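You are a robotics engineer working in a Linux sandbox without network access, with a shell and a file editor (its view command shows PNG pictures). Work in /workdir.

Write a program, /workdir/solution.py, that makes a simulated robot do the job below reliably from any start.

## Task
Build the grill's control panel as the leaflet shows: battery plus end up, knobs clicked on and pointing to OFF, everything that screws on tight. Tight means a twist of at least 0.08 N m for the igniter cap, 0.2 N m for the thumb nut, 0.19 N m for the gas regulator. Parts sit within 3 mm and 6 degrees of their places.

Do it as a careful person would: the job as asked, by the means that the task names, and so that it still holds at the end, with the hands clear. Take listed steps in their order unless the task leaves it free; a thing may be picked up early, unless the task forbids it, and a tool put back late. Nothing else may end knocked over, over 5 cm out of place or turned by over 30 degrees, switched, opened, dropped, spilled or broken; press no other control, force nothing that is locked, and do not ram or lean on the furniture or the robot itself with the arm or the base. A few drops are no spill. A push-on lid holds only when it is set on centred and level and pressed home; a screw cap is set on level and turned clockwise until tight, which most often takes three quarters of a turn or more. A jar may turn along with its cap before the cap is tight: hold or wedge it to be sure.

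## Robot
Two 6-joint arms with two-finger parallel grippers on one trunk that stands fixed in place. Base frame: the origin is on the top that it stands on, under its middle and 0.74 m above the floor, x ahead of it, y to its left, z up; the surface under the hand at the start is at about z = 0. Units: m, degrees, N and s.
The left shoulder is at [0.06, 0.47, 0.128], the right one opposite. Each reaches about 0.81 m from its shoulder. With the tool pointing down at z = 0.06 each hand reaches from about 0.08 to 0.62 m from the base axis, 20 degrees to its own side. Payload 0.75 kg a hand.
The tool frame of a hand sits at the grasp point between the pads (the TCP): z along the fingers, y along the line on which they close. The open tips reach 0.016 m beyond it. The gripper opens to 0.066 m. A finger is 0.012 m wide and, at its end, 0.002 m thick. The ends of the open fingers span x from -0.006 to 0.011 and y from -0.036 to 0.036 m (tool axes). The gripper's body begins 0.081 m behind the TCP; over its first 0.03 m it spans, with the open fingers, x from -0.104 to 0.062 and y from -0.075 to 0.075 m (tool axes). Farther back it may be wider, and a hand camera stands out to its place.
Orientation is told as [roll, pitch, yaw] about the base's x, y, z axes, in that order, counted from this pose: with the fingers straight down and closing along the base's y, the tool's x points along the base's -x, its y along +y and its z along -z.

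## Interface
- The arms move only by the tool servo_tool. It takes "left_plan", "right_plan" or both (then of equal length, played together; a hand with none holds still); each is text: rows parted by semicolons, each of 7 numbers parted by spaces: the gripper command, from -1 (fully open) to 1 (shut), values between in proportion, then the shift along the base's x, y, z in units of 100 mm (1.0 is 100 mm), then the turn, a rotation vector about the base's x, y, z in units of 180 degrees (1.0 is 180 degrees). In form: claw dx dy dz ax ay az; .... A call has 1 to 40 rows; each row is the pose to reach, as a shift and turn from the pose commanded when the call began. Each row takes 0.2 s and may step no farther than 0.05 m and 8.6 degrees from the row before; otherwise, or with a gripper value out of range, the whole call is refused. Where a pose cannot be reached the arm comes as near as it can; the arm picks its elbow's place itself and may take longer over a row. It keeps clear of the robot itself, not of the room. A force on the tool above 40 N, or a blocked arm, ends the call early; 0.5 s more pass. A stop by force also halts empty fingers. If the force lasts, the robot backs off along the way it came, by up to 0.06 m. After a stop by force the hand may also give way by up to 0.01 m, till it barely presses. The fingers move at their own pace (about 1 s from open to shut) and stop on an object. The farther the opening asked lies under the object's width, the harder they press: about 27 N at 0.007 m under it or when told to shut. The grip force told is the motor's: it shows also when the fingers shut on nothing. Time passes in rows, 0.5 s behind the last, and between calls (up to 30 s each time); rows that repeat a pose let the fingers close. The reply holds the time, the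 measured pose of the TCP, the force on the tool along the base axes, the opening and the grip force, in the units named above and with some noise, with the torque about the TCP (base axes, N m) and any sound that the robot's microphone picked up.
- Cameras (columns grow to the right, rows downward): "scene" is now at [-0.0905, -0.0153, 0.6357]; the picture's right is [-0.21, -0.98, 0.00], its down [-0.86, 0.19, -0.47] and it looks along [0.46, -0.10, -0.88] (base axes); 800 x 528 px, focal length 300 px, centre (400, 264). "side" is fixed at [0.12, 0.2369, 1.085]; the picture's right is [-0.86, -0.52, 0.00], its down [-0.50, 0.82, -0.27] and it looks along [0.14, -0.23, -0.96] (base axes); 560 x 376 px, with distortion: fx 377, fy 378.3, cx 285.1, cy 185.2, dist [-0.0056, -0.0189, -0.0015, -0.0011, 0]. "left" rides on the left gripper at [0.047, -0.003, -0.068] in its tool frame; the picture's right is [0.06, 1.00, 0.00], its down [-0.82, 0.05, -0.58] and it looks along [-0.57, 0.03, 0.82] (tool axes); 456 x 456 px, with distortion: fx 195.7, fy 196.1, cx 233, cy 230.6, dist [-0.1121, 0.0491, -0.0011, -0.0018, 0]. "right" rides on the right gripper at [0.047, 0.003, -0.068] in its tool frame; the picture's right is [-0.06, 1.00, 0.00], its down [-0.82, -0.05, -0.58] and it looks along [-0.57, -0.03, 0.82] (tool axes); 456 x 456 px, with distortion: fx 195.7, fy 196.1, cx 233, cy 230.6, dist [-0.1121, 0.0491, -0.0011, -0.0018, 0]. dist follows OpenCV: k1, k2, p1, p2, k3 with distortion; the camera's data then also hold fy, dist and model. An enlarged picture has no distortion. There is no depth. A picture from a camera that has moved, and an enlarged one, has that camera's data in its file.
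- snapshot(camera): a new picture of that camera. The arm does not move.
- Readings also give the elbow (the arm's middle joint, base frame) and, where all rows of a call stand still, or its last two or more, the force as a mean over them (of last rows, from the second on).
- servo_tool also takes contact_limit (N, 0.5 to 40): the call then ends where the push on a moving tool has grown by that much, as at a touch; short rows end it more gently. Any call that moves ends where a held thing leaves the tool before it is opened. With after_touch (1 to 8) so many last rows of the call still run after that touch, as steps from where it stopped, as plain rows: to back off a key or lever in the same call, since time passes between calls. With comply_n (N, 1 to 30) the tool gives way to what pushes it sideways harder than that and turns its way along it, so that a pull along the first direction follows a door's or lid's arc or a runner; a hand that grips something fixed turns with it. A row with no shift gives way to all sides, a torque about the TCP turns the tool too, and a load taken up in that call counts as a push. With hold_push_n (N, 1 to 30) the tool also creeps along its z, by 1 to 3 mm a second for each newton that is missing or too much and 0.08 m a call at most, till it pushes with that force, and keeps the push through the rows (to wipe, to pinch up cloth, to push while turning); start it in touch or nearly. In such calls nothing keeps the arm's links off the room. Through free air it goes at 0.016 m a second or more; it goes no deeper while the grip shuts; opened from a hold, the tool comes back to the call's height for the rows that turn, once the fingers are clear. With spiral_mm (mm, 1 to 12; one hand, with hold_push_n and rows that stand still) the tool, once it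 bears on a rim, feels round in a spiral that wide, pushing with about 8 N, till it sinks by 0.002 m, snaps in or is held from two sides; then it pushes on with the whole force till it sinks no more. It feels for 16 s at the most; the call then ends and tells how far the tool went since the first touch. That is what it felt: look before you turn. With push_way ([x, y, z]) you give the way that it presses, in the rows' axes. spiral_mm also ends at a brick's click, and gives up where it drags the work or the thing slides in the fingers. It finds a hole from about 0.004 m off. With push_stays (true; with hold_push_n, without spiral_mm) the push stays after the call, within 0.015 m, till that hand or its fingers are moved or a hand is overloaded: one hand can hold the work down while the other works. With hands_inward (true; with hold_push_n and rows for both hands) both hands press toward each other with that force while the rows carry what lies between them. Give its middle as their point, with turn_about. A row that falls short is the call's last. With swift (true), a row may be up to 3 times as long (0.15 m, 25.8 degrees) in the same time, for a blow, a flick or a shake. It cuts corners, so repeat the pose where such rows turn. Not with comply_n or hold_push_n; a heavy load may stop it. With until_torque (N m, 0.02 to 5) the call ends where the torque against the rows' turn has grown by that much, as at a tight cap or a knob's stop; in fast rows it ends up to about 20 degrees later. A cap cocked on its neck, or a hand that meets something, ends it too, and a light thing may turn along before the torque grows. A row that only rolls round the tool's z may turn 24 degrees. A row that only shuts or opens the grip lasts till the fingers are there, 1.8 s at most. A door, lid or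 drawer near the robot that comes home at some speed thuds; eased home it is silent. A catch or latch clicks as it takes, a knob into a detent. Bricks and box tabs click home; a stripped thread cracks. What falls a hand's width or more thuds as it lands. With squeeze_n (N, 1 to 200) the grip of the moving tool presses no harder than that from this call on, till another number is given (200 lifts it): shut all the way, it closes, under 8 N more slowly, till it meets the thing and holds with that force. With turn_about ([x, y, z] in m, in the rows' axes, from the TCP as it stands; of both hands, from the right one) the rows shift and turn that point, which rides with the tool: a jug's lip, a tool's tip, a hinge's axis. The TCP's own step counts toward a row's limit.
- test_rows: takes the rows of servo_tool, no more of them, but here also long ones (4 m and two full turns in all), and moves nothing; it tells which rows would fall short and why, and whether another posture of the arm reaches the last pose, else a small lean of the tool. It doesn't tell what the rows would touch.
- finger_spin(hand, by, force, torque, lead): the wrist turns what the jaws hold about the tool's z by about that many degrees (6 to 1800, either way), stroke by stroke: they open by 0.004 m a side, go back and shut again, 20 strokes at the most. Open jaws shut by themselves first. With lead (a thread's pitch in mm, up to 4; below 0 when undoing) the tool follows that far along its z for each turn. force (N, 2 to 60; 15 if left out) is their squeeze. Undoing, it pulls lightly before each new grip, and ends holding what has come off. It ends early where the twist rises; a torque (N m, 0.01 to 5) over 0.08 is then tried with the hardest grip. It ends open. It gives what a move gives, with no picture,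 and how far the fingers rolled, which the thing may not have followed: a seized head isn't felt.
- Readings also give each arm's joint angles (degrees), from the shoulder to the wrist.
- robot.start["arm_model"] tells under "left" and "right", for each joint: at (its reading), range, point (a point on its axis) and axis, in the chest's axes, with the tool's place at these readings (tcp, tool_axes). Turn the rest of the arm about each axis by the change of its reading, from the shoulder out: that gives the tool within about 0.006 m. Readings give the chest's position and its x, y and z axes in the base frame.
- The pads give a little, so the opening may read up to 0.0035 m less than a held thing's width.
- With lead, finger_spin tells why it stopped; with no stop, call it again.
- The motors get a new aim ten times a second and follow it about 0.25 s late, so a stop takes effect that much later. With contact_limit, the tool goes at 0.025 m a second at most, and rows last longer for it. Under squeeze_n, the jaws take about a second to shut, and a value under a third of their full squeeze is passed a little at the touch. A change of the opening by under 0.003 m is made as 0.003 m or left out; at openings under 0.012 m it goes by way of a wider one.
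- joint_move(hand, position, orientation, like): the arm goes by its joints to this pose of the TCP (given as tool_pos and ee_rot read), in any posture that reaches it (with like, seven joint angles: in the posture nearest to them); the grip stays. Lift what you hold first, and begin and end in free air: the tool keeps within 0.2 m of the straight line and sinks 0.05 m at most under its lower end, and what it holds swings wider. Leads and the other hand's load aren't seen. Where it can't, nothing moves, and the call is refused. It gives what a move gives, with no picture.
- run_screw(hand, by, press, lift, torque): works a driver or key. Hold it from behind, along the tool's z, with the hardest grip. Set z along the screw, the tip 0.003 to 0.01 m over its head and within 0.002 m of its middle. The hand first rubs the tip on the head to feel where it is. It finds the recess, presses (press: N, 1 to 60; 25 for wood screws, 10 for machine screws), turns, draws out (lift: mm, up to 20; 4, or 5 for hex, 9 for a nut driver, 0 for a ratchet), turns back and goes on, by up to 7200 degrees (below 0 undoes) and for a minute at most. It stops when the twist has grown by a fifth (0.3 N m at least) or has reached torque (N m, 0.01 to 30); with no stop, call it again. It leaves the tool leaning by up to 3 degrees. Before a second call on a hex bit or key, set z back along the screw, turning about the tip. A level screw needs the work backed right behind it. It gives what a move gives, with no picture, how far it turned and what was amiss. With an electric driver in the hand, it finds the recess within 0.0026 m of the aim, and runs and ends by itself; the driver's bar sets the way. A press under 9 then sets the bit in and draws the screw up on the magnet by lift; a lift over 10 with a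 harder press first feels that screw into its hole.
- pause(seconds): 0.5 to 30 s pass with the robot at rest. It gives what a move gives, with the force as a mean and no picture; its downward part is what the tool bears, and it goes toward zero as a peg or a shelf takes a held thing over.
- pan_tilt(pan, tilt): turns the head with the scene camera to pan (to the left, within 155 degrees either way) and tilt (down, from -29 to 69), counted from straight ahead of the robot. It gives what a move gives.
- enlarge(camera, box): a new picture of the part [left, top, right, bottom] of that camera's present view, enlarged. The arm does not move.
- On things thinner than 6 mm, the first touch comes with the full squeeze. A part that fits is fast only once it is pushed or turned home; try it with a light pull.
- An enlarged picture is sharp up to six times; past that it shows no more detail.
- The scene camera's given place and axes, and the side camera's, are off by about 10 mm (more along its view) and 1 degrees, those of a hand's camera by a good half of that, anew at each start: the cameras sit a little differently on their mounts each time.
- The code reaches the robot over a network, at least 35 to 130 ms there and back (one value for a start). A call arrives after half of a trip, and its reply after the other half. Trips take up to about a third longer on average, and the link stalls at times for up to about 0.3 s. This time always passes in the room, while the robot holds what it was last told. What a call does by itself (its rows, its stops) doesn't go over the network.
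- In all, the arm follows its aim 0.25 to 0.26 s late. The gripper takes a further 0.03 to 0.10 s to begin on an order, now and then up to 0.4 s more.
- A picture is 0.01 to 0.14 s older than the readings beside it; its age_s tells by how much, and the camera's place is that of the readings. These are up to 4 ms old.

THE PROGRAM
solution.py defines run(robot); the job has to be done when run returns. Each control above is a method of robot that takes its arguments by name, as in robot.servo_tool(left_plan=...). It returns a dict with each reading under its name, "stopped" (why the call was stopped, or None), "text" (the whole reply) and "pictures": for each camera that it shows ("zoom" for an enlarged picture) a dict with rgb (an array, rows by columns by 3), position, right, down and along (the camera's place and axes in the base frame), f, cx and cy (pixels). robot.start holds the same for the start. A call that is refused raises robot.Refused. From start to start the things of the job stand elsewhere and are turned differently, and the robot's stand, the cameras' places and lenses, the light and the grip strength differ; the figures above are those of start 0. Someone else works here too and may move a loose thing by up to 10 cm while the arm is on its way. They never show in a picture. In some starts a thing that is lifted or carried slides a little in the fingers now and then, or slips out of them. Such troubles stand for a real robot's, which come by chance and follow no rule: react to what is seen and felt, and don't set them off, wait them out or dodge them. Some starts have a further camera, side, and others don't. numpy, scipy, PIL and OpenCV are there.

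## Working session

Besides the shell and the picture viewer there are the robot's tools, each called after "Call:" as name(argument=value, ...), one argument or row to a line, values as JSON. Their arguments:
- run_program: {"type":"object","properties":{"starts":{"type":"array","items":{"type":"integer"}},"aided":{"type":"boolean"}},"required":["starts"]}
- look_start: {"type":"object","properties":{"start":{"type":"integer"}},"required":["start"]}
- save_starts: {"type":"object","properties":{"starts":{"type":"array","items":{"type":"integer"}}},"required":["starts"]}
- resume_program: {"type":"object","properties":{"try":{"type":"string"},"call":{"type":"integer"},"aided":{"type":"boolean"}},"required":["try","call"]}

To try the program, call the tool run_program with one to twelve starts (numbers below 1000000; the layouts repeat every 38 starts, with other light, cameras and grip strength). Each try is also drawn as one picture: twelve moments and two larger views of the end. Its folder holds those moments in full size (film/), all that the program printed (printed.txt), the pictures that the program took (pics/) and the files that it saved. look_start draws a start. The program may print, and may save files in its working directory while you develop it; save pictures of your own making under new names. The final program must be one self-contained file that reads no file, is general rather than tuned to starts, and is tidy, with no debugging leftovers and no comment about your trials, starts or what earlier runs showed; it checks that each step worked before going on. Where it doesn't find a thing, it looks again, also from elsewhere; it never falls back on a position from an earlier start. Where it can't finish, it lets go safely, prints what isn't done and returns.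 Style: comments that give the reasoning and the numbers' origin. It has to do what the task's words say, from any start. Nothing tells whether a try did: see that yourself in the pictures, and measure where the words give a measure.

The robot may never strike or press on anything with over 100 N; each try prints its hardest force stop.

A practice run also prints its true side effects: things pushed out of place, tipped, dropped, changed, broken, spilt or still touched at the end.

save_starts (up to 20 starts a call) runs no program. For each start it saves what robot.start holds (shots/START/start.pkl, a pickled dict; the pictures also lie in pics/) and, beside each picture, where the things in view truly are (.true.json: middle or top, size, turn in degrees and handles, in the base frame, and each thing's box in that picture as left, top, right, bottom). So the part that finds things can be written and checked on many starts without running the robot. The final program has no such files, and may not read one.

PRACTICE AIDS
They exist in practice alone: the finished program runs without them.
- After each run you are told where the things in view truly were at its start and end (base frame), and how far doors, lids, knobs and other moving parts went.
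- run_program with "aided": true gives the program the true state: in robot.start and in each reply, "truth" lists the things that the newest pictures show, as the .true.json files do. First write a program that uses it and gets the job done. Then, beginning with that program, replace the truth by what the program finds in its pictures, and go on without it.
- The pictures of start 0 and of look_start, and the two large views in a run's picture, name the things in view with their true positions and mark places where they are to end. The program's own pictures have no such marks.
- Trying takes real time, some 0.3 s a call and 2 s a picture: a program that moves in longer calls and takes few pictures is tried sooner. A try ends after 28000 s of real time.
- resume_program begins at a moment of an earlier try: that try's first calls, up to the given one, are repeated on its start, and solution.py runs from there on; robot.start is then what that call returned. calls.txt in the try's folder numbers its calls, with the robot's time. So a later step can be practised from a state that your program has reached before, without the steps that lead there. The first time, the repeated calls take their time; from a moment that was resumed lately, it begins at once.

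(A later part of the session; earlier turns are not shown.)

```bash
cd /workdir && cat src/p5_survey.py src/p6_plan.py
```

```text
# ---------------------------------------------------------------------------------------------
# Finding the loose things
# ---------------------------------------------------------------------------------------------

TABLE = corners((-30, 640), (-640, 640), [0])       # as much of the top as the arms can reach

# The ranges of View.tint for each paint, counted from the table's tint, as measured on the parts.
PAINTS = {"brass": ((0.3, 0.1, -9), (9, 9, 9)), "red": ((0.15, -9, -9), (9, -0.2, 9)),
          "blue": ((-9, -0.25, -9), (-0.38, 0.02, 0)), "green": ((-0.6, 0.05, -9), (0.2, 9, -0.2)),
          "black": ((-0.45, -0.13, -9), (0.15, 0.07, -0.5)), "white": ((-0.5, -0.17, -0.35), (0, 0.05, 9)),
          "steel": ((-0.5, -0.13, -0.9), (0.15, 0.06, 9)), "wood": ((0.2, -0.06, -1.3), (1.0, 0.17, 9))}


def paint_match(view, shape, T, wood, others=()):
    """How well the colours in the picture agree with the shape's (0 to 1); each paint counts alike."""
    points, normals = shape.faces[:, :3], shape.faces[:, 3:]
    index = np.flatnonzero((unit(carry(inv(T), view.camera[:3, 3]) - points) * normals).sum(1) > 0.3)
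    index = index[view.unhidden(shape, T, points[index], others)]
    u, v = np.round(view.project(carry(T, points[index]))).astype(int).T
    tint, paint = view.tint[v, u] - wood, np.array(shape.paint)[index]
    shares = [in_paint(tint[paint == name], name).mean() for name in PAINTS if (paint == name).sum() >= 4]
    return float(np.mean(shares)) if shares else 0.0


def in_paint(tint, name):
    low, high = PAINTS[name]
    return ((tint > low) & (tint < high)).all(-1)


def table_mask(view):
    u, v = np.meshgrid(*map(np.arange, view.size))
    ground = view.at_height(np.dstack([u, v]), 0)
    ahead = (ground - view.camera[:3, 3]) @ view.camera[:3, 2] > 0
    return ahead & ((ground > TABLE.min(0)) & (ground < TABLE.max(0)))[..., :2].all(-1)


def blobs(view, wood, covered, least, keen):
    """Patches of the table, largest first, that are not wood and that nothing known covers."""
    tint = (view.tint - wood) * keen
    odd = ((np.abs(tint[..., 0]) > 0.15) | (np.abs(tint[..., 1]) > 0.09) | (tint[..., 2] < -0.85)) & ~covered
    scale = view.f / length(view.at_height(view.size / 2, 0) - view.camera[:3, 3])
    # The gaps between the planks are under 3 mm wide.
    odd = cv2.morphologyEx(odd.astype(np.uint8), cv2.MORPH_OPEN, np.ones((int(3 * scale) + 2,) * 2))
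    count, labels, stats, _ = cv2.connectedComponentsWithStats(odd)
    order = 1 + np.argsort(-stats[1:, cv2.CC_STAT_AREA])
    return [labels == k for k in order if stats[k, cv2.CC_STAT_AREA] > least * scale ** 2]


def likeness(view, blob, shape, found, wood, others):
    """How well a fit explains a blob, from 0 to 1: by its edges, its colours and its extent."""
    covers = (view.silhouette(shape, found.T, 1.5) & blob).sum() / blob.sum()
    return found.support * paint_match(view, shape, found.T, wood, others) * covers ** 0.3


def identify(view, blob, wood, others):
    """The upright thing that best explains a blob, with its likeness."""
    pixels = np.argwhere(blob)[:, ::-1]
    ground = view.at_height(pixels, 10)
    axis = np.linalg.eigh(np.cov(ground[:, :2].T))[1][:, 1]
    long = np.ptp(ground[:, :2] @ axis) > 170
    results = []
    for kind in [PANEL] if long else [each for each in LEAFLET_ORDER + [STAND] if each is not PANEL]:
        at = view.at_height(pixels.mean(0), kind.height / 2) * (1, 1, 0)
        if long:
            turns = [np.degrees(np.arctan2(axis[1], axis[0])) + np.arange(-6, 7, 2) + end for end in (0, 180)]
        else:
            turns = np.array_split(np.arange(0, kind.period or 1, 15), max(1, kind.period // 90))
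        for yaws in turns:
            found = locate(kind.shape, [pose(at, Z * yaw) for yaw in yaws], view, 12 + kind.radius / 3,
                           (10, 10, 1.5, 0.7, 0.7, 10), others, tries=1)
            results.append((likeness(view, blob, kind.shape, found, wood, others), Thing(kind, found.T)))
    return max(results, key=lambda each: each[0])


def merit(view, kind, found, wood, others):
    """Compares fits in one picture: each edge found speaks for a pose, each one missed against it.
    On the table, the parts lie flat, on their sides or (the knob) at 120 degrees."""
    natural = Thing(kind, found.T).raised or min(abs(tilt_of(found.T) - tilt) for tilt in (0, 90, 120, 180)) < 6
    return ((2 * found.support - 1) * np.sqrt(found.count * paint_match(view, kind.shape, found.T, wood, others))
            * (1 if natural else 0.75))


def recognise(kind, at, view, reach, wood, others, raised=False):
    """The best fit of a part whose middle is within reach of a point, however it lies:
    on the table, or if it is raised, at about that point's height."""
    fits = []
    for tilt in range(0, 181, 15):
        flat = tilt % 180 == 0
        guesses = [pose(at * (1, 1, 0), Z * yaw) @ kind.lying(euler("YZ", (tilt, spin)))
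                   for spin in range(0, 1 if flat else kind.period or 1, 45)
                   for yaw in range(0, kind.period or 1 if flat else 360, 15)]
        guesses = [shifted(T, raised * (at - carry(T, Z * kind.height / 2))) for T in guesses]
        found = sorted((search(kind.shape, T, view, reach) for T in guesses), key=lambda each: -each[0])
        give = 0.7 if flat else 4
        spread = (10, 10, 5 if raised else 1.5, give, give, 10)
        fits += [fit(kind.shape, T, [view], spread, others, (22, 15, 10, 7, 5, 3, 2))
                 for _, T in found[:6 if tilt % 30 == 0 else 3]]
    fits = sorted(fits, key=lambda each: -each.support)[:15]
    return max(fits, key=lambda each: merit(view, kind, each, wood, others))


class Survey:
    """Takes stock of the table: each patch that nothing known explains is looked at closely."""

    def __init__(self, bench):
        self.bench = bench

    def missing(self):
        """The kinds of which fewer are known than the leaflet asks for."""
        known = [thing.kind for thing in self.bench.loose + self.bench.mounted]
        return [kind for kind in LEAFLET_ORDER if known.count(kind) < len(kind.seats)]

    def covered(self, view):
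        """Pixels that are off the table or show something known."""
        shapes = self.bench.scenery() + [(arm.body(), pose()) for arm in self.bench.arms]
        return ~table_mask(view) | np.any([view.silhouette(shape, T, 5) for shape, T in shapes], axis=0)

    def wood(self, view):
        """The table's tint in a picture."""
        bare = ~self.covered(view)
        return np.median(view.tint[bare if bare.mean() > 0.02 else ~bare], axis=0)

    def others(self, but=None):
        return [arm.fingers() for arm in self.bench.arms] + [(shape, T, 1) for shape, T in self.bench.scenery(but)]

    def admit(self, thing):
        new = all(length(thing.middle - other.middle) > 12 for other in self.bench.loose)
        self.bench.loose += [thing] * new
        return new

    def scan(self, look, view, wood, least, keen=1):
        """Takes in what stands upright in a picture; returns a close picture and a blob of each other patch."""
        done, riddles = np.zeros(view.rgb.shape[:2], bool), []
        for _ in range(25):
            left = blobs(view, wood, self.covered(view) | done, least, keen)
            if not left:
                break
            ground = view.at_height(np.argwhere(left[0])[:, ::-1], 10)
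            close = look(corners(*zip(ground.min(0) - 35, ground.max(0) + 35)))
            u, v = np.clip(close.project(ground), 0, close.size - 1).astype(int).T
            found = blobs(close, wood, self.covered(close), 40, keen)
            blob = max(found, key=lambda each: each[v, u].sum(), default=None)
            if blob is not None and blob[v, u].any():
                # Parts that stand reach a likeness of 0.65 and more, fallen ones 0.45 at most.
                score, thing = identify(close, blob, wood, self.others())
                if score < (0.6 if thing.kind.waist else 0.42):
                    riddles.append((close, blob))
                elif self.admit(thing) and (view.silhouette(thing.kind.shape, thing.T, 5) & left[0]).any():
                    continue
            done |= left[0]
        return riddles

    def solve(self, riddles, wood, tried):
        """Tries each missing part, lying any way, on the few thickest patches that have its colours.
        The thin ones are shadows along the edges of known things."""
        answers = []
        for kind in [each for each in self.missing() if each.waist]:
            patches = []
            for view, blob in riddles:
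                painted = np.any([in_paint(view.tint - wood, name) for name in set(kind.shape.paint)], axis=0) & blob
                if painted.sum() > 0.25 * blob.sum():
                    at = view.at_height(np.argwhere(painted)[:, ::-1].mean(0), 10)
                    pixel = length(at - view.camera[:3, 3]) / view.f
                    patches.append((pixel * cv2.distanceTransform(blob.astype(np.uint8), cv2.DIST_L2, 3).max(), at, view, blob))
            for _, at, view, blob in sorted(patches, key=lambda each: -each[0])[:6]:
                if all(other is not kind or length(at - there) > 6 for other, there in tried):
                    tried.append((kind, at))
                    found = recognise(kind, at, view, 20, wood, self.others())
                    answers.append((likeness(view, blob, kind.shape, found, wood, self.others()), Thing(kind, found.T)))
        for score, thing in sorted(answers, key=lambda each: -each[0]):
            if score > 0.45 and thing.kind in self.missing():
                self.admit(thing)

    def comb(self, look, views, wood):
        """Goes through pictures: again while parts are missing, since one may have run into another's
        patch, and then with keener eyes, since grey steel differs little from pale wood."""
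        tried = []
        for keen in (1, 1, 1.7, 1.7):
            known = len(self.bench.loose)
            self.solve([riddle for view in views for riddle in self.scan(look, view, wood, 70, keen)], wood, tried)
            if not self.missing() or keen > 1 and len(self.bench.loose) == known:
                break

    def run(self):
        """Looks over the whole table with the head's camera. Only parts that lie on the work are kept."""
        bench, head = self.bench, self.bench.head
        bench.loose = [thing for thing in bench.loose if thing.raised]
        wide = head.look(TABLE * (1, 0.8, 1))
        wood = self.wood(wide)
        # The panel is taken from the wide picture, where it lies whole; small things need closer ones.
        self.scan(head.look, wide, wood, 6000)
        tiles = itertools.product((-640, -320, 0, 320), (-30, 305))
        self.comb(head.look, [head.look(corners((x, x + 335), (y, y + 320), (0, 30)), 0) for y, x in tiles], wood)


# ---------------------------------------------------------------------------------------------
# Planning: which hand, which grip, and by which way
# ---------------------------------------------------------------------------------------------

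TRAVEL_HEIGHT = 115.0       # the finished work is under 100 mm high
RELAY = 60.0                # a grip that costs more is weighed against setting the part down between
TILTS = range(-45, 46, 5)
PAD, TIPS = (3, 0, 11), [(-2, 0, 16), (8, 0, 16)]       # the middle and the end of the pads, in the tool's frame

# The part is taken at pose start and brought to pose end, which is its seat if the plan is final.
Plan = collections.namedtuple("Plan", "cost grip start end final")
NO_PLAN = Plan(np.inf, None, None, None, False)


def cheapest(plans):
    return min(plans, key=lambda plan: plan.cost, default=NO_PLAN)


class Grip:
    """How a hand takes a part. G: the tool's pose in the part's frame; clear: the rise that takes the fingers off it."""

    def __init__(self, arm, G, width, clear, cost, spare=20):
        self.arm, self.G, self.width, self.clear, self.cost = arm, G, width, clear, cost
        self.opening = min(width + spare, OPEN)


def standing_grip(arm, kind, tilt, yaw, width, tip, cost=0):
    turn = hand_pose((0, 0, 0), yaw, tilt)
    # The middle of the pads lies off the roll axis; a part that is to spin belongs on the axis.
    pad = carry(turn, (1, 0, 11) if kind.torque and not tilt else PAD)
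    G = shifted(turn, (-pad[0], -pad[1], tip - carry(turn, TIPS)[:, 2].min()))
    return Grip(arm, G, width, kind.height - tip + 8, cost + tilt ** 2 / 40)


def clearance(cloud, T, shapes):
    """How near the shapes, given in the frame T, come to the cloud's points."""
    least = 30.0
    for shape in shapes:
        box = carry(T, shape.bounds(least))
        near = np.all([(axis > low) & (axis < high) for axis, low, high in zip(cloud.T, box.min(0), box.max(0))], 0)
        if near.any():
            least = min(least, shape.distance(carry(inv(T), cloud[near])).min())
    return least


def lowest_point(T, shapes):
    return min(carry(T, np.vstack(shape.hulls))[:, 2].min() for shape in shapes)


def over_table(T, opening):
    """The room under the hand's body, less 5 mm for the arm's faults; none if the fingers would dig in."""
    heights = [carry(T, hull)[:, 2].min() for hull in hand_shape(round(opening)).hulls]
    return min(heights[4:]) - 5 if min(heights[:4]) > -1.5 else 0


def strain(arm, poses, rise):
    """A cost for working near the joints' limits, at the poses and on the way down to them."""
    leeway = np.minimum(arm.leeway(poses), arm.leeway(pose(Z * rise) @ poses))
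    room = arm.base_room(poses)
    return np.where((leeway > 2) & (room > -20), 60 / np.maximum(leeway, 2) + np.maximum(0, 12 - room) ** 2 / 15, np.inf)


class Planner:
    def __init__(self, bench):
        self.bench = bench

    def cloud(self, but=None):
        return np.asfortranarray(np.vstack([carry(T, shape.cloud) for shape, T in self.bench.scenery(but)]))

    def landing(self, shape, T):
        """Where a thing that falls straight down from pose T first meets something."""
        cloud = self.cloud()
        while lowest_point(T, [shape]) > 2 and clearance(cloud, T, [shape]) > 0:
            T = shifted(T, -2 * Z)
        return T

    def best_turn(self, grip, parts, rise, opening, cloud):
        """Of a part's like poses, the one at which the hand works with most ease: (cost, pose)."""
        tools = parts @ grip.G
        strains = strain(grip.arm, tools, rise)
        hand = hand_shape(round(opening))
        best = np.inf, None
        for k in np.argsort(strains):
            if strains[k] >= best[0]:
                break
            if any(length(gap(tools[k], T) / (15, 15, 200, 3, 3, 3)) < 1 for T in grip.arm.refused):
                continue
            room = min(over_table(tools[k], opening),
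                       *(clearance(cloud, shifted(tools[k], Z * up), [hand]) for up in (0, rise)))
            if room > 1 and strains[k] + 40 / room < best[0]:
                best = strains[k] + 40 / room, parts[k]
        return best

    def plan(self, thing, seat):
        """The next move for a part: to its seat if that can be done at once, else to a better place or pose."""
        cloud, tilt = self.cloud(but=thing), tilt_of(thing.T)
        best = self.mounting(thing, seat, cloud) if tilt < 30 else NO_PLAN
        if tilt > 8 or best.grip is None:
            best = cheapest([best, self.righting(thing, cloud)])
        return best if best.grip else self.righting(thing, cloud, rolls=(-36, -24, -12, 12, 24, 36))

    def mounting(self, thing, seat, cloud):
        kind, starts, ends, plans = thing.kind, {}, {}, []
        grips = [(tilt, standing_grip(arm, kind, tilt, *way))
                 for tilt in TILTS for arm in self.bench.arms for way in kind.grips]
        for tilt, grip in sorted(grips, key=lambda each: each[1].cost):
            if cheapest(plans).cost < min(2 * grip.cost + 8, RELAY):
                break
            start = self.best_turn(grip, thing.T @ kind.turns, grip.clear, grip.opening, cloud)
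            end = (np.inf, None) if kind.torque and tilt else self.best_turn(
                grip, self.bench.manifold @ seat @ kind.turns, kind.mouth + 10, grip.width + 10, cloud)
            plans.append(Plan(2 * grip.cost + start[0] + end[0], grip, start[1], end[1], True))
            for options, (cost, T) in ((starts, start), (ends, end)):
                if cost + grip.cost < options.get((grip.arm, tilt), [np.inf])[0]:
                    options[grip.arm, tilt] = cost + grip.cost, grip, T
        if cheapest(plans).cost > RELAY and starts and ends:
            plans += self.relays(kind, list(starts.values()), list(ends.values()), cloud)
        return cheapest(plan for plan in plans if np.isfinite(plan.cost))

    def free_spots(self, points, cloud):
        """Poses all over the table (spots by turns), and the room that they leave around the given points."""
        floor = np.full((160, 280), 255, np.uint8)      # 5 mm cells
        origin = np.array([-50, -700])
        cells = np.round((cloud[cloud[:, 2] < TRAVEL_HEIGHT, :2] - origin) / 5).astype(int)
        floor[tuple(np.clip(cells, 0, np.array(floor.shape) - 1).T)] = 0
        free = 5 * cv2.distanceTransform(floor, cv2.DIST_L2, 5)
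        spots = np.array([pose((x, y, 0)) for x in range(140, 541, 20) for y in range(-420, 421, 20)])
        spots = spots[:, None] @ np.array([pose(turn=Z * yaw) for yaw in ALL_ROUND])
        foot = points[::len(points) // 80 + 1, :2]
        cells = np.round((spots[..., :2, :2] @ foot.T + spots[..., :2, 3:] - origin[:, None]) / 5).astype(int)
        return spots, free[np.clip(cells[..., 0, :], 0, 159), np.clip(cells[..., 1, :], 0, 279)].min(-1)

    def relays(self, kind, starts, ends, cloud):
        """Plans that set the part down on a free place, from where another grip can mount it."""
        spots, room = self.free_spots(kind.shape.cloud, cloud)
        usable = room > 10
        if not usable.any():
            return []
        choices = []
        for options in (starts, ends):
            costs = np.full((len(options), *usable.shape), np.inf)
            for row, (cost, grip, _) in zip(costs, options):
                row[usable] = cost + grip.cost + strain(grip.arm, spots[usable] @ grip.G, grip.clear)
            choices.append(costs if kind.period else costs.min(2, keepdims=True))
        bound = choices[0].min(0) + choices[1].min(0) + 400 / np.maximum(room if kind.period else room[:, :1], 1)
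        plans = []
        for spot, yaw in zip(*np.unravel_index(np.argsort(bound, axis=None)[:40], bound.shape)):
            legs = []
            for options, costs in zip((starts, ends), choices):
                cost, grip, T = options[np.argmin(costs[:, spot, yaw])]
                ease, there = self.best_turn(grip, spots[spot, yaw] @ kind.turns, grip.clear, grip.opening, cloud)
                legs.append((cost + grip.cost + ease, grip, T, there))
            if np.isfinite(bound[spot, yaw]):
                plans.append(Plan(legs[0][0] + legs[1][0] + 400 / room[spot, yaw], *legs[0][1:], False))
        return plans

    def berth(self, kind, grip, R, cloud):
        """A free place to set a part down, turned like R but for its heading, where the hand can also
        take it again: from above if it settles on its foot, else leaning toward its top. (cost, pose)."""
        T = kind.lying(R)
        spots, room = self.free_spots(carry(T, kind.shape.cloud), cloud)
        spots, room = spots[room > 10], room[room > 10]
        lean, heading = 45 * (tilt_of(T) > kind.steady + 10), np.degrees(np.arctan2(T[1, 2], T[0, 2]))
        again = [hand_pose(Z * 25, heading, lean), hand_pose(Z * 25, heading + 180, -lean)]
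        costs = np.min([strain(grip.arm, spots @ tool, 50) for tool in again], axis=0) + 1500 / room
        order = np.argsort(costs + strain(grip.arm, spots @ T @ grip.G, grip.clear))
        options = [(np.inf, None)]
        for k in order[:30]:
            ease, there = self.best_turn(grip, (spots[k] @ T)[None], grip.clear, grip.opening, cloud)
            options.append((costs[k] + ease, there))
        return min(options, key=lambda each: each[0])

    def waist_grips(self, thing, rolls):
        """Grips square to a part's axis, however it lies: (G, spare opening, cost, lean, the level line to turn it about)."""
        kind, T = thing.kind, thing.T
        width, height = kind.waist
        axis, floor = T[:3, 2], carry(T, kind.skin)[:, 2].min()
        heading = np.degrees(np.arctan2(axis[1], axis[0]))
        headings = ALL_ROUND if abs(axis[2]) > 0.99 else (heading, heading + 180)
        for heading, lean, roll, spare in itertools.product(headings, range(-60, 61, 3), rolls, (20, 9)):
            level = hand_pose((0, 0, 0), heading, lean)
            tool = pose(turn=axis * roll) @ level
            tool = shifted(tool, carry(T, Z * height) - carry(tool, PAD))
            # The pads are 10 mm wide, so they may sit up to 5 mm high to keep off the table.
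            opening = min(width + spare, OPEN)
            lift = max(0, floor + 1.5 - carry(tool, np.vstack(hand_shape(round(opening)).hulls[:4]))[:, 2].min())
            if lift < 5 and over_table(shifted(tool, Z * lift), opening) > 1:
                cost = (lean ** 2 + 4 * roll ** 2) / 80 + 25 * (spare < 20)
                yield inv(T) @ shifted(tool, Z * lift), spare, cost, lean, level[:3, 1]

    def righting(self, thing, cloud, rolls=(0,)):
        """Takes a part by its waist, the hand leaning one way, and sets it down leaning the other way.
        That turns it by up to 90 degrees: onto its foot, or from its head onto its side."""
        kind, T, plans = thing.kind, thing.T, []
        for G, spare, cost, lean, line in self.waist_grips(thing, rolls) if kind.waist else ():
            tilt = np.degrees(np.arctan2(np.cross(Z, T[:3, 2]) @ line, T[2, 2]))
            goals = [(share * kind.steady, 25 * share ** 2) for share in (-1, -0.5, 0, 0.5, 1)]
            goals += [(goal, 100 + 2 * (abs(goal) - 90)) for goal in (-96, -90, 90, 96) if abs(tilt) > 110]
            goals += [(tilt, 400)]      # merely carried to where it is easier to turn
            for goal, extra in goals:
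                turn = wrap(goal - tilt)
                R = pose(turn=line * turn) @ T
                if abs(lean + turn) <= 60 and over_table(kind.lying(R) @ G, kind.waist[0] + 10) > 1:
                    grips = [Grip(arm, G, kind.waist[0], max(kind.height, 2 * kind.radius), 0, spare) for arm in self.bench.arms]
                    plans += [Plan(cost + extra + (lean + turn) ** 2 / 80, grip, T, R, False) for grip in grips]
        taken = []
        for plan in sorted(plans, key=lambda each: each.cost):
            if plan.cost > cheapest(taken).cost + 20:
                break
            ease, _ = self.best_turn(plan.grip, T[None], plan.grip.clear, plan.grip.opening, cloud)
            room = over_table(kind.lying(plan.end) @ plan.grip.G, kind.waist[0] + 10)
            taken.append(plan._replace(cost=plan.cost + ease + 40 / room))
        for plan in sorted(taken, key=lambda each: each.cost)[:8]:
            cost, there = self.berth(kind, plan.grip, plan.end, cloud) if np.isfinite(plan.cost) else (np.inf, None)
            if np.isfinite(cost):
                return plan._replace(cost=plan.cost + cost + RELAY, end=there)
        return NO_PLAN

    def rise(self, arm, T, shapes):
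        """Poses from T straight up to the travel height. Near full stretch the joints' friction
        reads as a large force, so the arm is eased back from its limits on the way."""
        poses = [T]
        while lowest_point(poses[-1], shapes) < TRAVEL_HEIGHT:
            poses.append(arm.within_reach(shifted(T, Z * 4 * len(poses)), min(2 + 0.6 * len(poses), 10)))
        return poses

    def route(self, arm, start, goal, load=None, but=None):
        """Joint readings that lead up, over and down to the goal, clear of everything."""
        shapes = [hand_shape(round(arm.width))] + ([load] if load else [])
        up, down = self.rise(arm, start, shapes), self.rise(arm, goal, shapes)[::-1]
        ends = arm.joints(np.array([up[-1], down[0]]))
        # Where the direct way is not clear, the hand turns over the open middle of its own side.
        inward = np.sign(-arm.shoulder[1])
        middle = [arm.place((45 * inward, 0, 90, 0, 90, roll)) for roll in ends[:, 5]]
        middle = [pose(T[:3, 3] * (1, 1, 0) + 220 * Z, T[:3, :3]) for T in middle]
        cloud, routes = self.cloud(but), []
        for vias in ([], middle[:1], middle[1:], middle):
            stops = [up[-1], *vias, down[0]]
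            over = np.vstack([arm.sweep(a, b) for a, b in zip(stops, stops[1:])])
            poses = arm.place(over[::2] + arm.error)
            room = min(min(clearance(cloud, T, shapes), lowest_point(T, shapes) - 80) for T in poses)
            routes.append((room, over))
            if room > 14:
                break
        room, over = max(routes, key=lambda each: each[0])
        if room < 2:
            raise Setback(f"there is no clear way for the {arm.side} arm")
        return np.vstack([arm.readings_for(np.array(up)), over, arm.readings_for(np.array(down))])
```

```bash
cd /workdir && cat src/p1_shape.py; cat dev/h.py
```

```text
# ---------------------------------------------------------------------------------------------
# Shapes: what a thing looks like from any side
# ---------------------------------------------------------------------------------------------

class Shape:
    """A rigid thing made of convex solids and turned profiles, kept as points along its edges
    (to fit it to a picture), points on its faces (for its colours) and planes (for what it hides)."""

    def __init__(self, step=1.5):
        self.step = step
        self.edges = np.zeros((0, 13))      # point, direction, normals of both faces, rounding
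        self.walls = np.zeros((0, 16))      # point on the axis, axes (3 x 3), radius, normal (r, z), side
        self.faces = np.zeros((0, 6))       # point, normal
        self.paint = []                     # colour name of each face point
        self.solids = []                    # planes of each convex solid
        self.hulls = []                     # and its corners

    def _along(self, a, b, step=None):
        n = int(length(b - a) / (step or self.step) + 0.731)
        return a + (b - a) * ((np.arange(n) + 0.5) / max(n, 1))[:, None]

    def _edge(self, p, t, n1, n2, rounding=0.0):
        rows = np.empty((len(p), 13))
        rows[:, :3], rows[:, 3:6], rows[:, 6:9], rows[:, 9:12], rows[:, 12] = p, t, n1, n2, rounding
        self.edges = np.vstack([self.edges, rows])

    def _face(self, p, n, paint):
        self.faces = np.vstack([self.faces, np.hstack([p, np.broadcast_to(n, p.shape)])])
        self.paint += [paint] * len(p)

    def block(self, corners):
        """A convex solid that hides what is behind it and shows no edges of its own."""
        planes = ConvexHull(corners).equations
        self.solids.append(planes[np.sort(np.unique(planes.round(3) + 0.0, axis=0, return_index=True)[1])])
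        self.hulls.append(np.asarray(corners, float))
        return self.solids[-1]

    def solid(self, corners, paint, rounding=0.0):
        """The convex hull of the corners, grown by the rounding."""
        corners = np.array(corners, float)
        planes = self.block(corners)
        on = np.abs(corners @ planes[:, :3].T + planes[:, 3]) < 0.02
        for i, j in itertools.combinations(range(len(corners)), 2):
            sides = planes[on[i] & on[j], :3]
            if len(sides) == 2 and sides[0] @ sides[1] < 0.95:
                sides = sides[np.argsort(sides @ (1.0, 2.1, 4.3))]
                self._edge(self._along(corners[i], corners[j]), unit(corners[j] - corners[i]), *sides, rounding)
        for plane, ring in zip(planes, on.T):
            n, rim = plane[:3], corners[ring]
            u = unit(rim[1] - rim[0])
            uv = np.array([u, np.cross(n, u)])
            flat = (rim - rim[0]) @ uv.T
            grid = [self._along(lo[None], hi[None], 2 * self.step)[:, 0] for lo, hi in zip(flat.min(0), flat.max(0))]
            p = rim[0] + np.reshape(list(itertools.product(*grid)), (-1, 2)) @ uv
            self._face(p[(p @ planes[:, :3].T + planes[:, 3]).max(1) < 0.05] + n * rounding, n, paint)
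        planes[:, 3] -= 0.7 * rounding
        return self

    def box(self, xs, ys, zs, paint, rounding=0.0):
        spans = [(min(s) + rounding, max(s) - rounding) for s in (xs, ys, zs)]
        return self.solid(list(itertools.product(*spans)), paint, rounding)

    def turned(self, profile, paint, at=(0, 0, 0), axis=Z, hides=True):
        """A profile of (radius, height) points, listed up the outside, turned about an axis."""
        profile = np.array(profile, float)
        frame = pose(at, swing(Z, axis))
        R = frame[:3, :3]
        way = unit(np.diff(profile, axis=0))
        normals = np.c_[way[:, 1], -way[:, 0]]

        def ring(radius, step):
            a = np.linspace(0, 2 * np.pi, max(8, int(2 * np.pi * radius / step)), endpoint=False)
            return np.c_[np.cos(a), np.sin(a), 0 * a]

        for (r, h), before, after in zip(profile[1:-1], normals[:-1], normals[1:]):
            out = ring(r, self.step)
            self._edge(carry(frame, out * r + Z * h), np.cross(Z, out) @ R.T,
                       *[(out * n[0] + Z * n[1]) @ R.T for n in (before, after)])
        paints = [paint] * len(way) if isinstance(paint, str) else paint
        for a, b, n, name in zip(profile[:-1], profile[1:], normals, paints):
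            for r, h in self._along(a, b, 2 * self.step):
                out = ring(r, 2 * self.step)
                self._face(carry(frame, out * r + Z * h), (out * n[0] + Z * n[1]) @ R.T, name)
            if n[0] > 0.05:
                rows = [np.r_[carry(frame, Z * h), R.T.ravel(), r, n, side]
                        for r, h in self._along(a, b) for side in (-1, 1)]
                self.walls = np.vstack([self.walls] + rows)
                if hides:
                    out = ring(2.0, 1.0)
                    self.block(carry(frame, np.vstack([out * r + Z * h for r, h in (a, b)])))
        return self

    def line(self, points, normal):
        """A drawn outline that shows from the normal's side."""
        points = np.array(points, float)
        for a, b in zip(points[:-1], points[1:]):
            self._edge(self._along(a, b), unit(b - a), normal, normal)
        return self

    def stripe(self, xs, ys, z, paint, edges=True):
        """A stripe on a top face."""
        (x0, x1), (y0, y1) = xs, ys
        inset = (x1 - x0 > y1 - y0) * np.array([0, (y1 - y0) / 2, 0]) + (x1 - x0 <= y1 - y0) * X * (x1 - x0) / 2
        self._face(self._along((x0, y0, z) + inset, (x1, y1, z) - inset), Z, paint)
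        return self.line([(x0, y0, z), (x1, y0, z), (x1, y1, z), (x0, y1, z), (x0, y0, z)], Z) if edges else self

    def add(self, other, T):
        """Takes in another shape that stands at pose T."""
        def placed(rows, vectors):
            rows = rows.copy()
            for k in range(0, 3 * vectors, 3):
                rows[:, k:k + 3] = rows[:, k:k + 3] @ T[:3, :3].T + (T[:3, 3] if k == 0 else 0)
            return rows

        self.edges = np.vstack([self.edges, placed(other.edges, 4)])
        self.walls = np.vstack([self.walls, placed(other.walls, 4)])
        self.faces = np.vstack([self.faces, placed(other.faces, 2)])
        self.hulls = self.hulls + [carry(T, hull) for hull in other.hulls]
        self.paint = self.paint + other.paint
        self.solids = self.solids + [planes @ inv(T) for planes in other.solids]
        return self

    def bounds(self, margin=0.0):
        """The corners of the box around it."""
        points = np.vstack(self.hulls)
        return corners(*zip(points.min(0) - margin, points.max(0) + margin))

    def cloud(self):
        """Points all over it, about 5 mm apart."""
        points = np.vstack(self.hulls + [self.edges[:, :3], self.faces[:, :3]])
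        return points[np.unique(np.round(points / 5), axis=0, return_index=True)[1]]

    def distance(self, points):
        """How far each point lies outside, at the least."""
        return np.min([(planes[:, :3] @ points.T + planes[:, 3:]).max(0) for planes in self.solids], axis=0)

    def outline(self, eye):
        """Points and directions of the edges that face an eye, and which of them these are."""
        p, t, n1, n2, rounding = np.split(self.edges, [3, 6, 9, 12], axis=1)
        to_eye = unit(eye - p)
        f1, f2 = (n1 * to_eye).sum(1), (n2 * to_eye).sum(1)
        # A rounded edge shows where its surface turns away from the eye, or else at its middle.
        limb = unit(np.cross(t, to_eye))
        limb *= np.sign((limb * (n1 + n2)).sum(1))[:, None]
        crease = np.minimum(f1, f2) > 0
        p = p + rounding * np.where(crease[:, None], unit(n1 + n2), limb)
        shows = (np.maximum(f1, f2) > 0) & ~(crease & (rounding[:, 0] > 0.9))
        # A turned wall shows where it is seen edge on.
        centre, ex, ey, ez, r, nr, nz, side = np.split(self.walls, [3, 6, 9, 12, 13, 14, 15], axis=1)
        cx, cy, cz = (((eye - centre) * e).sum(1, keepdims=True) for e in (ex, ey, ez))
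        cosine = (r - nz * cz / nr) / np.maximum(np.hypot(cx, cy), 1e-6)
        a = np.arctan2(cy, cx) + side * np.arccos(np.clip(cosine, -1, 1))
        out = np.cos(a) * ex + np.sin(a) * ey
        return (np.vstack([p, centre + r * out]), np.vstack([t, nr * ez - nz * out]),
                np.r_[shows, np.abs(cosine[:, 0]) < 0.98])

    def hides(self, eye, points, margin=-0.25):
        """Which points lie behind one of the solids, these grown by the margin."""
        hidden = np.zeros(len(points), bool)
        rays = (points - eye).T
        for planes in self.solids:
            height = (planes[:, :3] @ eye + planes[:, 3] - margin)[:, None]
            rate = planes[:, :3] @ rays
            cut = -height / np.where(rate == 0, 1e-9, rate)
            enter = np.where(rate < 0, cut, 0).max(0)
            leave = np.where(rate >= 0, cut, 1).min(0)
            hidden |= enter < leave
        return hidden


# ---------------------------------------------------------------------------------------------
# Pictures, and fitting a shape to them
# ---------------------------------------------------------------------------------------------

SHRINK = 3      # searches run on a grid this many pixels wide
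FAN = np.radians(np.arange(0, 180, 15))


class View:
    """An enlarged (hence undistorted) picture with its camera's pose."""

    def __init__(self, picture, camera):
        self.rgb = np.asarray(picture["rgb"])
        self.smooth = cv2.GaussianBlur(self.rgb.astype(np.float32), (0, 0), 0.9)
        self.camera = camera
        self.f = float(picture["f"])
        self.centre = np.array([picture["cx"], picture["cy"]], float) - 0.5
        self.size = np.array(self.rgb.shape[1::-1])

    def edge_field(self):
        """The direction of the edge at each place of a coarse grid, as a vector at twice its angle."""
        small = cv2.resize(self.smooth, None, fx=1 / SHRINK, fy=1 / SHRINK, interpolation=cv2.INTER_AREA)
        gx, gy = (cv2.Sobel(small, cv2.CV_32F, *d) / 8 for d in ((1, 0), (0, 1)))
        strength = (gx * gx + gy * gy).sum(2) + 40.0
        return np.dstack([(gx * gx - gy * gy).sum(2), 2 * (gx * gy).sum(2)]) / strength[..., None]

    def tint(self):
        """Red over blue, green over both, and brightness, as logarithms: a colour cast only shifts them."""
        r, g, b = np.moveaxis(np.log(self.smooth + 6), -1, 0)
        return np.dstack([r - b, g - (r + b) / 2, (r + g + b) / 3])

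    def project(self, points):
        p = carry(inv(self.camera), points)
        return self.centre + self.f * p[..., :2] / np.maximum(p[..., 2:], 1.0)

    def at_height(self, pixels, z):
        rays = (np.asarray(pixels) - self.centre) / self.f @ self.camera[:3, :2].T + self.camera[:3, 2]
        return self.camera[:3, 3] + rays * (z - self.camera[2, 3]) / rays[..., 2:]

    def silhouette(self, shape, T, margin=0.0):
        """The pixels that a shape at pose T covers, grown by a margin in millimetres."""
        mask = np.zeros(self.rgb.shape[:2], np.uint8)
        for hull in shape.hulls:
            points = carry(T, hull)
            depth = carry(inv(self.camera), points)[:, 2]
            if depth.min() > 20:
                rim = cv2.convexHull(np.round(np.clip(self.project(points), -2e4, 2e4)).astype(np.int32))
                cv2.fillConvexPoly(mask, rim, 1)
                cv2.polylines(mask, [rim], True, 1, 1 + int(2 * margin * self.f / depth.mean()))
        return mask > 0

    def covers(self, pixels, border=2):
        return ((pixels > border) & (pixels < self.size - 1 - border)).all(-1)

    def unhidden(self, shape, T, points, others):
        """Which points of a shape at pose T are in the picture and behind nothing."""
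        eye = self.camera[:3, 3]
        world = carry(T, points)
        index = np.flatnonzero(self.covers(self.project(world)))
        index = index[~shape.hides(carry(inv(T), eye), points[index])]
        for other, where, margin in others:
            back = inv(where)
            index = index[~other.hides(carry(back, eye), carry(back, world[index]), margin)]
        return index

    def outline(self, shape, T, others=()):
        """The visible edge points of a shape at pose T, and their directions, in its own frame."""
        p, t, shows = shape.outline(carry(inv(T), self.camera[:3, 3]))
        index = np.flatnonzero(shows)
        index = index[self.unhidden(shape, T, p[index], others)]
        return p[index], t[index], index

    def across(self, T, p, t):
        """Pixels of edge points, and the direction across the edge at each."""
        pixels = self.project(carry(T, p))
        along = unit(self.project(carry(T, p + 0.1 * t)) - pixels)
        return pixels, np.c_[-along[:, 1], along[:, 0]]

    def find_edges(self, pixels, normals, reach):
        """For each pixel, how far along its normal a colour step lies, and how clear it is (0 to 1)."""
        steps = np.arange(-int(reach) - 3, int(reach) + 4, dtype=float)
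        line = pixels[:, None] + steps[:, None] * normals[:, None]
        profile = 0
        for aside in (-2, 0, 2):
            grid = (line + aside * normals[:, None, ::-1] * (1, -1)).astype(np.float32)
            profile = profile + cv2.remap(self.smooth, grid, None, cv2.INTER_LINEAR, borderMode=cv2.BORDER_REPLICATE)
        slope = np.linalg.norm(profile[:, 2:] - profile[:, :-2], axis=2) / 6
        before, here, after = slope[:, :-2], slope[:, 1:-1], slope[:, 2:]
        offset = steps[2:-2] + np.clip(0.5 * (before - after) / np.minimum(before - 2 * here + after, -1e-6), -0.5, 0.5)
        # Grain gives slopes of about 1.5 grey levels a pixel; true edges give 5 to 100.
        clear = np.where((here >= before) & (here > after), here ** 2 / (here ** 2 + 30.0), 0) * (here > 2.0)
        best = np.argmax(clear * here ** 0.3 * np.exp(-(offset / reach) ** 2), axis=1)
        rows = np.arange(len(pixels))
        return offset[rows, best], clear[rows, best]


class Fit:
    """A fitted pose; support is the share of the count of expected edge points that were found at it."""

    def __init__(self, T, support, count):
        self.T, self.support, self.count = T, support, count


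def fit(shape, T, views, spread, others=(), reaches=(12, 8, 5, 3, 2.5, 2), expected=None):
    """Moves a shape from pose T until its edges lie on those of the pictures (Gauss-Newton).
    spread tells how far each shift and turn, in the outer axes, may lie from the expected pose."""
    expected = T if expected is None else expected
    prior = np.diag(1 / np.square(np.array(spread, float)))
    for reach in reaches:
        rows, misses, weights, ways = [], [], [], []
        for view, part in zip(views, shape if isinstance(shape, list) else itertools.repeat(shape)):
            p, t, _ = view.outline(part, T, others)
            if len(p) == 0:
                continue
            pixels, normals = view.across(T, p, t)
            offset, clear = view.find_edges(pixels, normals, reach)
            world = carry(T, p)
            q = carry(inv(view.camera), world)
            pull = np.c_[normals, -(normals * q[:, :2]).sum(1) / q[:, 2]] * view.f / q[:, 2:]
            pull = pull @ view.camera[:3, :3].T
            rows.append(np.c_[pull, np.radians(np.cross(world - T[:3, 3], pull))])
            misses.append(offset)
            weights.append(clear)
            ways.append(normals)
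        if not rows:
            return Fit(T, 0.0, 0)
        J, miss, clear = np.vstack(rows), np.concatenate(misses), np.concatenate(weights)
        step, drift = np.zeros(6), gap(expected, T)
        for scale in np.geomspace(reach, max(reach / 4, 0.8), 5):
            # Neighbouring points err alike, so each counts as if it were good to about 2 pixels.
            weight = clear / (1 + ((miss - J @ step) / scale) ** 2) ** 2 / 4
            information = J.T @ (J * weight[:, None]) + prior
            step = np.linalg.solve(information, J.T @ (weight * miss) - prior @ drift)
        T = moved(T, step)
    found = np.minimum(2 * clear, 1) * (np.abs(miss - J @ step) < 1.6)
    # Edges that are found in one direction alone are the gaps between the planks.
    facing = np.square(np.vstack(ways) @ [np.cos(FAN), np.sin(FAN)]) ** 2
    weakest = ((found @ facing + 2 * found.mean()) / (facing.sum(0) + 2)).min()
    return Fit(T, float(min(found.mean(), 2.5 * weakest)), len(found))


def search(shape, T, view, reach, others=()):
    """Slides a shape's outline over a picture, by up to reach millimetres. Returns how well the
    edge directions agree at the best place (0 to 1), and the pose moved there."""
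    p, t, _ = view.outline(shape, T, others)
    if len(p) < 10:
        return 0.0, T
    pixels, n = view.across(T, p, t)
    middle = carry(T, p.mean(0))
    cells = np.round((pixels + 0.5) / SHRINK - 0.5).astype(int)
    low, high = cells.min(0), cells.max(0) + 1
    pad = int(min(reach * view.f / length(middle - view.camera[:3, 3]), 400) / SHRINK) + 1
    pattern = np.zeros((*(high - low)[::-1], 2), np.float32)
    np.add.at(pattern, tuple((cells - low).T[::-1]), np.c_[n[:, 0] ** 2 - n[:, 1] ** 2, 2 * n[:, 0] * n[:, 1]])
    field = np.pad(view.edge_field, ((pad, pad + 1), (pad, pad + 1), (0, 0)))
    score = cv2.matchTemplate(field[low[1]:high[1] + 2 * pad, low[0]:high[0] + 2 * pad], pattern, cv2.TM_CCORR)
    _, best, _, at = cv2.minMaxLoc(score)
    there = view.at_height(view.project(middle) + (np.array(at) - pad) * SHRINK, middle[2])
    return best / len(p), shifted(T, there - middle)


def locate(shape, guesses, view, reach, spread, others=(), tries=3):
    """The best fit near any of the guessed poses."""
    found = sorted((search(shape, T, view, reach, others) for T in guesses), key=lambda each: -each[0])
    # A far shift changes the perspective, so the search is made once more from where it ended.
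    starts = [search(shape, T, view, reach / 4, others)[1] for _, T in found[:tries]]
    return max((fit(shape, T, [view], spread, others) for T in starts), key=lambda each: each.support)
# dev harness: logs to log.txt, keeps fitted views in views/, prints a short summary
import os,sys,time,pickle,traceback,json
np.set_printoptions(precision=1,suppress=True,linewidth=200)
_log=open('log.txt','w'); os.makedirs('views',exist_ok=True); _S=dict(n=0,calls=0,truth={},job=None,last=None,cmd={},depth=0)
_NAME={'gas valve':'valve','knob bezel':'bezel','burner knob':'knob','thumb nut':'thumb nut','spark igniter':'igniter','igniter battery':'battery','front panel':'panel','igniter cap':'igniter cap','gas regulator':'regulator','gas manifold':'manifold'}
_CFG=json.load(open('/workdir/dev/cfg.json'))
def L(*a):
  if a: print(f"[{_S['calls']}]",*[round(x,2) if isinstance(x,float) else x for x in a],file=_log,flush=True)
def _read(r,s): return pose(1000*np.array(r[s+'_tool_pos']),euler('xyz',r[s+'_ee_rot'])@FINGERS_DOWN)
class _Rob:
    def __init__(s,r,start): s.r=r; s.start=start; s.Refused=r.Refused
    def __getattr__(s,n):
        f=getattr(s.r,n)
        def call(**k):
            _S['calls']+=1; r=f(**k); _S['last']=r
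            if r.get('truth'): _S['truth']=r['truth']
            std=('time_s','left_','right_','chest','head','text','pictures','stopped','truth')
            ex={a:str(b)[:150] for a,b in r.items() if not a.startswith(std) and 'joints allow' not in a and 'stops so' not in a}
            if r.get('stopped') or (ex and n not in('enlarge','snapshot') and 'every row is in reach' not in ex) or n=='finger_spin': L('  !',n,{a:b for a,b in k.items() if 'plan' not in a},str(r.get('stopped'))[16:80],ex)
            for sd in ('left','right'):
                if n=='servo_tool' and sd+'_plan' in k:
                    row=np.array(k[sd+'_plan'].split(';')[-1].split(),float)[1:]*np.repeat((100,180),3)
                    c=_S['cmd'][sd]=moved(_S['cmd'].get(sd,_read(s.start,sd)),row)
                    L('   c',sd[0],k[sd+'_plan'].count(';')+1,'at',_read(r,sd)[:3,3],'cmd-read',gap(_read(r,sd),c),'F',np.array(r[sd+'_ft_force']),'w',r[sd+'_width']*1000,'el',r[sd+'_joint angles'][3])
            return r
        return call
def _true(name,near):
    c=[t for t in _S['truth'] if _NAME.get(t['name'])==name]
    if not c: return None
    return min(c,key=lambda t:length(np.array(t['centre'][:2])*1000-near[:2]))
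def _rel(th=None):
    j=_S['job']; th=th or j.thing
    if th is None: return ''
    T=th.T if j.hold is None else j.arm.tool@j.hold
    if th in j.bench.mounted: T=j.bench.manifold@T
    t=_true(th.kind.name,T[:3,3]); m=_true('manifold',T[:3,3])
    if not t: return ''
    M=pose((m['centre'][0]*1000,m['centre'][1]*1000,0),Z*m['yaw']) if m else j.bench.manifold
    return f"TRUE {carry(inv(M),np.array(t['centre'])*1000)} foot {t['foot_top_z'][0]*1000:.0f} yaw {wrap(t['yaw']-yaw_of(M)):.0f} tilt {t['tilt']}"
def _keep(who,shape,guess,view,f,others):
    _S['n']+=1; L(f'   v{_S["n"]} {who} sup',f.support,f.count,'moved',gap(guess,f.T))
    p,t,_=view.outline(shape,f.T,others); px,n=view.across(f.T,p,t) if len(p) else (np.zeros((0,2)),)*2
    ok=np.zeros(0,bool)
    if len(p): off,cl=view.find_edges(px,n,2); ok=(abs(off)<1.6)&(cl>.25)
    j=_S['job']; hand=j.arm and j.arm.tool
    cv2.imwrite(f'views/{_S["n"]}.jpg',view.rgb[...,::-1],[cv2.IMWRITE_JPEG_QUALITY,93])
    pickle.dump(dict(who=who,px=px.astype(np.float32),ok=ok,T=f.T,guess=guess,camera=view.camera,f=view.f,cx=view.centre[0]+.5,cy=view.centre[1]+.5,kind=j.thing and j.thing.kind.name,tool=hand,width=j.arm and j.arm.width,sup=f.support,
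        mounted=[(t.kind.name,t.T) for t in j.bench.mounted]),open(f'views/{_S["n"]}.pkl','wb'))
_locate,_fit=locate,fit
_QUIET=('recognise','identify','calibrate','find_camera','<genexpr>','<listcomp>','<lambda>')
def locate(shape,guesses,view,reach,spread,others=(),**k):
    f=_locate(shape,guesses,view,reach,spread,others,**k); who=sys._getframe(1).f_code.co_name
    if who not in _QUIET: _keep(who,shape,guesses[0],view,f,others)
    return f
def fit(shape,T,views,spread,others=(),*a,**k):
    f=_fit(shape,T,views,spread,others,*a,**k); who=sys._getframe(1).f_code.co_name
    if who not in _QUIET: _keep(who,shape,T,views[0],f,others)
    return f
def _wrap(cls,name,before=None,after=None):
    f=getattr(cls,name)
    def g(s,*a,**k):
        if before: L(*before(s,*a,**k))
        r=f(s,*a,**k)
        if after: L(*(after(s,r,*a,**k) or ()))
        return r
    setattr(cls,name,g)
def _force(j): return np.array(j.arm.reply[j.arm.side+'_ft_force'])
_KINDS={k.name:k for k in LEAFLET_ORDER+[STAND]}
def _save(j):
    b=j.bench; st={k:v for k,v in j.robot.start.items()}
    pickle.dump(dict(start=st,calls=_S['calls'],cmd=_S['cmd'],manifold=b.manifold,leaflet=b.leaflet,loose=[(t.kind.name,t.T) for t in b.loose],mounted=[(t.kind.name,t.T) for t in b.mounted],
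      arms=[{k:getattr(a,k) for k in('lag','error','claw','read','width','mount')} for a in b.arms],head=(b.head.told,b.head.mount)),open(f'state{len(b.mounted)}.pkl','wb'))
    return ('STATE',len(b.mounted),'t',_S['last'].get('time_s'))
def _load(robot,path):
    d=pickle.load(open(path,'rb')); j=_Job(_Rob(robot,d['start'])); b=j.bench; _S.update(calls=d['calls'],cmd=d['cmd'])
    b.manifold,b.leaflet=d['manifold'],d['leaflet']; b.loose=[Thing(_KINDS[n],T) for n,T in d['loose']]; b.mounted=[Thing(_KINDS[n],T) for n,T in d['mounted']]
    for t in b.mounted: b.work=Shape().add(b.work,pose()).add(t.kind.shape,t.T)
    for a,v in zip(b.arms,d['arms']): a.__dict__.update(v)
    b.head.told,b.head.mount=d['head']; j.prepare=lambda:None
    return j
_wrap(Job,'pick',lambda s,t,p:('PICK',t.kind.name,p.grip.arm.side,'final',p.final,'cost',float(p.cost),'w',p.grip.width,p.start[:3,3],'tilt',float(tilt_of(p.start)),'q',p.grip.arm.joints(p.start@p.grip.G)),
      lambda s,r,t,p:(' picked w',s.arm.width,'F',s.arm.squeeze,'hold-nominal',gap(inv(p.grip.G),s.hold)) if r else (' replan',t.T[:3,3],'tilt',float(tilt_of(t.T)),_rel()))
_wrap(Job,'set_down',lambda s,T:('SETDOWN',T[:3,3],'tilt',float(tilt_of(T))),lambda s,r,T:(' set',gap(T,s.thing.T),'tilt',float(tilt_of(s.thing.T)),_rel()))
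_wrap(Job,'align',lambda s,seat:(' ALIGN',seat[:3,3],'q',s.arm.joints(s.bench.manifold@seat@inv(s.hold))),lambda s,r,seat:(' aligned',gap(r,s.arm.tool@s.hold),'hold-nominal',gap(inv(s.grip.G),s.hold),_rel()))
_wrap(Job,'lower',None,lambda s,r,p,fl:(' lowered',float(s.height_over(p)-fl),gap(p,s.arm.tool@s.hold),'F',_force(s),_rel()))
_wrap(Arm,'push',None,lambda s,r,f,**k:(' pushed',f,'at',s.tool[:3,3],'F',_force(_S['job']),s.clicked))
_wrap(Arm,'roll',None,lambda s,r,to,**k:('  roll',r,s.read[5],'z',s.tool[2,3],'w',s.width,'tq',s.reply[s.side+'_torque'][2],_rel()) if k.get('until_torque') else None)
_wrap(Job,'tighten',None,lambda s,r,p,roll:('  tighten',r,'w',s.arm.width,'walk',gap(p,s.arm.tool)[:2],_rel()))
_wrap(Job,'inspect',None,lambda s,r,seat:(' inspected',gap(seat,r),'misfit',float(s.thing.kind.misfit(seat,r))))
_wrap(Job,'fasten',None,lambda s,r,T:(' MOUNTED',s.bench.mounted[-1].kind.name,_rel(s.bench.mounted[-1])))
_wrap(Job,'hover',None,lambda s,r,p,l:('  hover',gap(shifted(p,Z*(l+3)),s.arm.tool@s.hold),'el',s.arm.read[2],_rel()))
_wrap(Job,'sink',None,lambda s,r,*a:(' SUNK',s.thing.kind.name,r))
_wrap(Job,'refasten',lambda s:('REFASTEN',))
def _loud(name):
    f=getattr(Job,name)
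    def g(s,*a,**k):
        try: return f(s,*a,**k)
        except Setback: raise
        except Exception: L('CRASH',traceback.format_exc()); print('CRASH',traceback.format_exc().splitlines()[-1][:200]); raise
    setattr(Job,name,g)
for _n in('fill','prepare','recover'): _loud(_n)
_wrap(Job,'fill',None,lambda s,r,*a:_save(s))
_wrap(Job,'prepare',None,lambda s,r,*a:_save(s))
_wrap(Job,'seek',lambda s,k:('SEEK',k.name))
_wrap(Job,'examine',lambda s,t:('EXAMINE',t.kind.name,t.middle),lambda s,r,t:(' examined',t.middle,float(tilt_of(t.T)),_rel()))
_wrap(Job,'sight_pocket',None,lambda s,r,seat,p:(' pocket',gap(p,r)))
_wrap(Job,'recover',lambda s:('RECOVER',))
_wrap(Survey,'run',None,lambda s,r:('SURVEY',[(t.kind.name,*t.T[:2,3].round().astype(int).tolist(),round(tilt_of(t.T))) for t in s.bench.loose],'MISSING',[k.name for k in s.missing()]))
_wrap(Survey,'solve',None,lambda s,r,riddles,wood,tried:(' riddles',[v.at_height(np.argwhere(b)[:,::-1].mean(0),10)[:2].round().tolist() for v,b in riddles],'missing',[k.name for k in s.missing()]) if riddles else None)
_init=Setback.__init__
def _sb(s,m): _init(s,m); L('SETBACK',m,_rel() if _S['job'] else '')
Setback.__init__=_sb
def _slide(j):
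    t=_true(j.thing.kind.name,(j.arm.tool@j.hold)[:3,3])
    return (carry(inv(j.arm.tool),np.array(t['centre'])*1000)-carry(j.hold,j.thing.kind.shape.bounds().mean(0)),t['tilt']) if t else ''
_wrap(Job,'sight_held',None,lambda s,r,*a,**k:('   held',r,gap(inv(s.grip.G),s.hold),'w',s.arm.width,'true-est',*_slide(s)))
_sink=Job.sink; _botched=set()
def _bsink(s,place,ledge,floor,slack,asides):
    n=len(s.bench.mounted)
    if n in _CFG.get('botch',()) and n not in _botched:
        _botched.add(n); r=np.random.default_rng(int(abs(place[0,3])*1000)); a=r.uniform(0,6.3); d=r.uniform(3,4.5)*(1.5 if s.thing.kind in(BEZEL,BATTERY,KNOB) else 1)
        L('BOTCH',s.thing.kind.name,d*np.cos(a),d*np.sin(a)); _sink(s,place,ledge,floor,slack,[(d*np.cos(a),d*np.sin(a))]); return True
    return _sink(s,place,ledge,floor,slack,asides)
Job.sink=_bsink
_run,_Job=run,Job
def run(robot):
    global Job
    resumed=robot.start.get('time_s')!=0
    j=_S['job']=_load(robot,_CFG['resume']) if resumed else _Job(_Rob(robot,robot.start)); t0=time.process_time(); w0=time.time()
    Job=lambda r:j
    try:
        if resumed and _CFG.get('resurvey'): j.survey.run()
        if _CFG.get('steps'): del STEPS[_CFG['steps']:]
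        _run(j.robot)
    except Exception: L(traceback.format_exc()); print(traceback.format_exc().splitlines()[-1])
    print('mounted',len(j.bench.mounted),'cpu',round(time.process_time()-t0),'wall',round(time.time()-w0))
```

```bash
cd /workdir && cat dev/lg.sh; ls; ls -d */044* 2>/dev/null; ls tries 2>/dev/null | tail -20
```

```text
#!/bin/bash
# lg.sh RUNPREFIX [from] [to] : the log without the single fits
awk -v a=${2:-0} -v b=${3:-99999} '{n=substr($1,2)+0} /^\[/{on=(n>=a&&n<=b)} on' /workdir/runs/$1*/log.txt | grep -Ev "${V:- v[0-9]+ | c [lr] }" | grep -v SURVEY | sed 's/  */ /g' | cut -c1-${W:-330}
dev
pics
runs
shots
solution.py
src
start0
runs/044_start78
runs/044_start80
runs/044_start82
runs/044_start84
```

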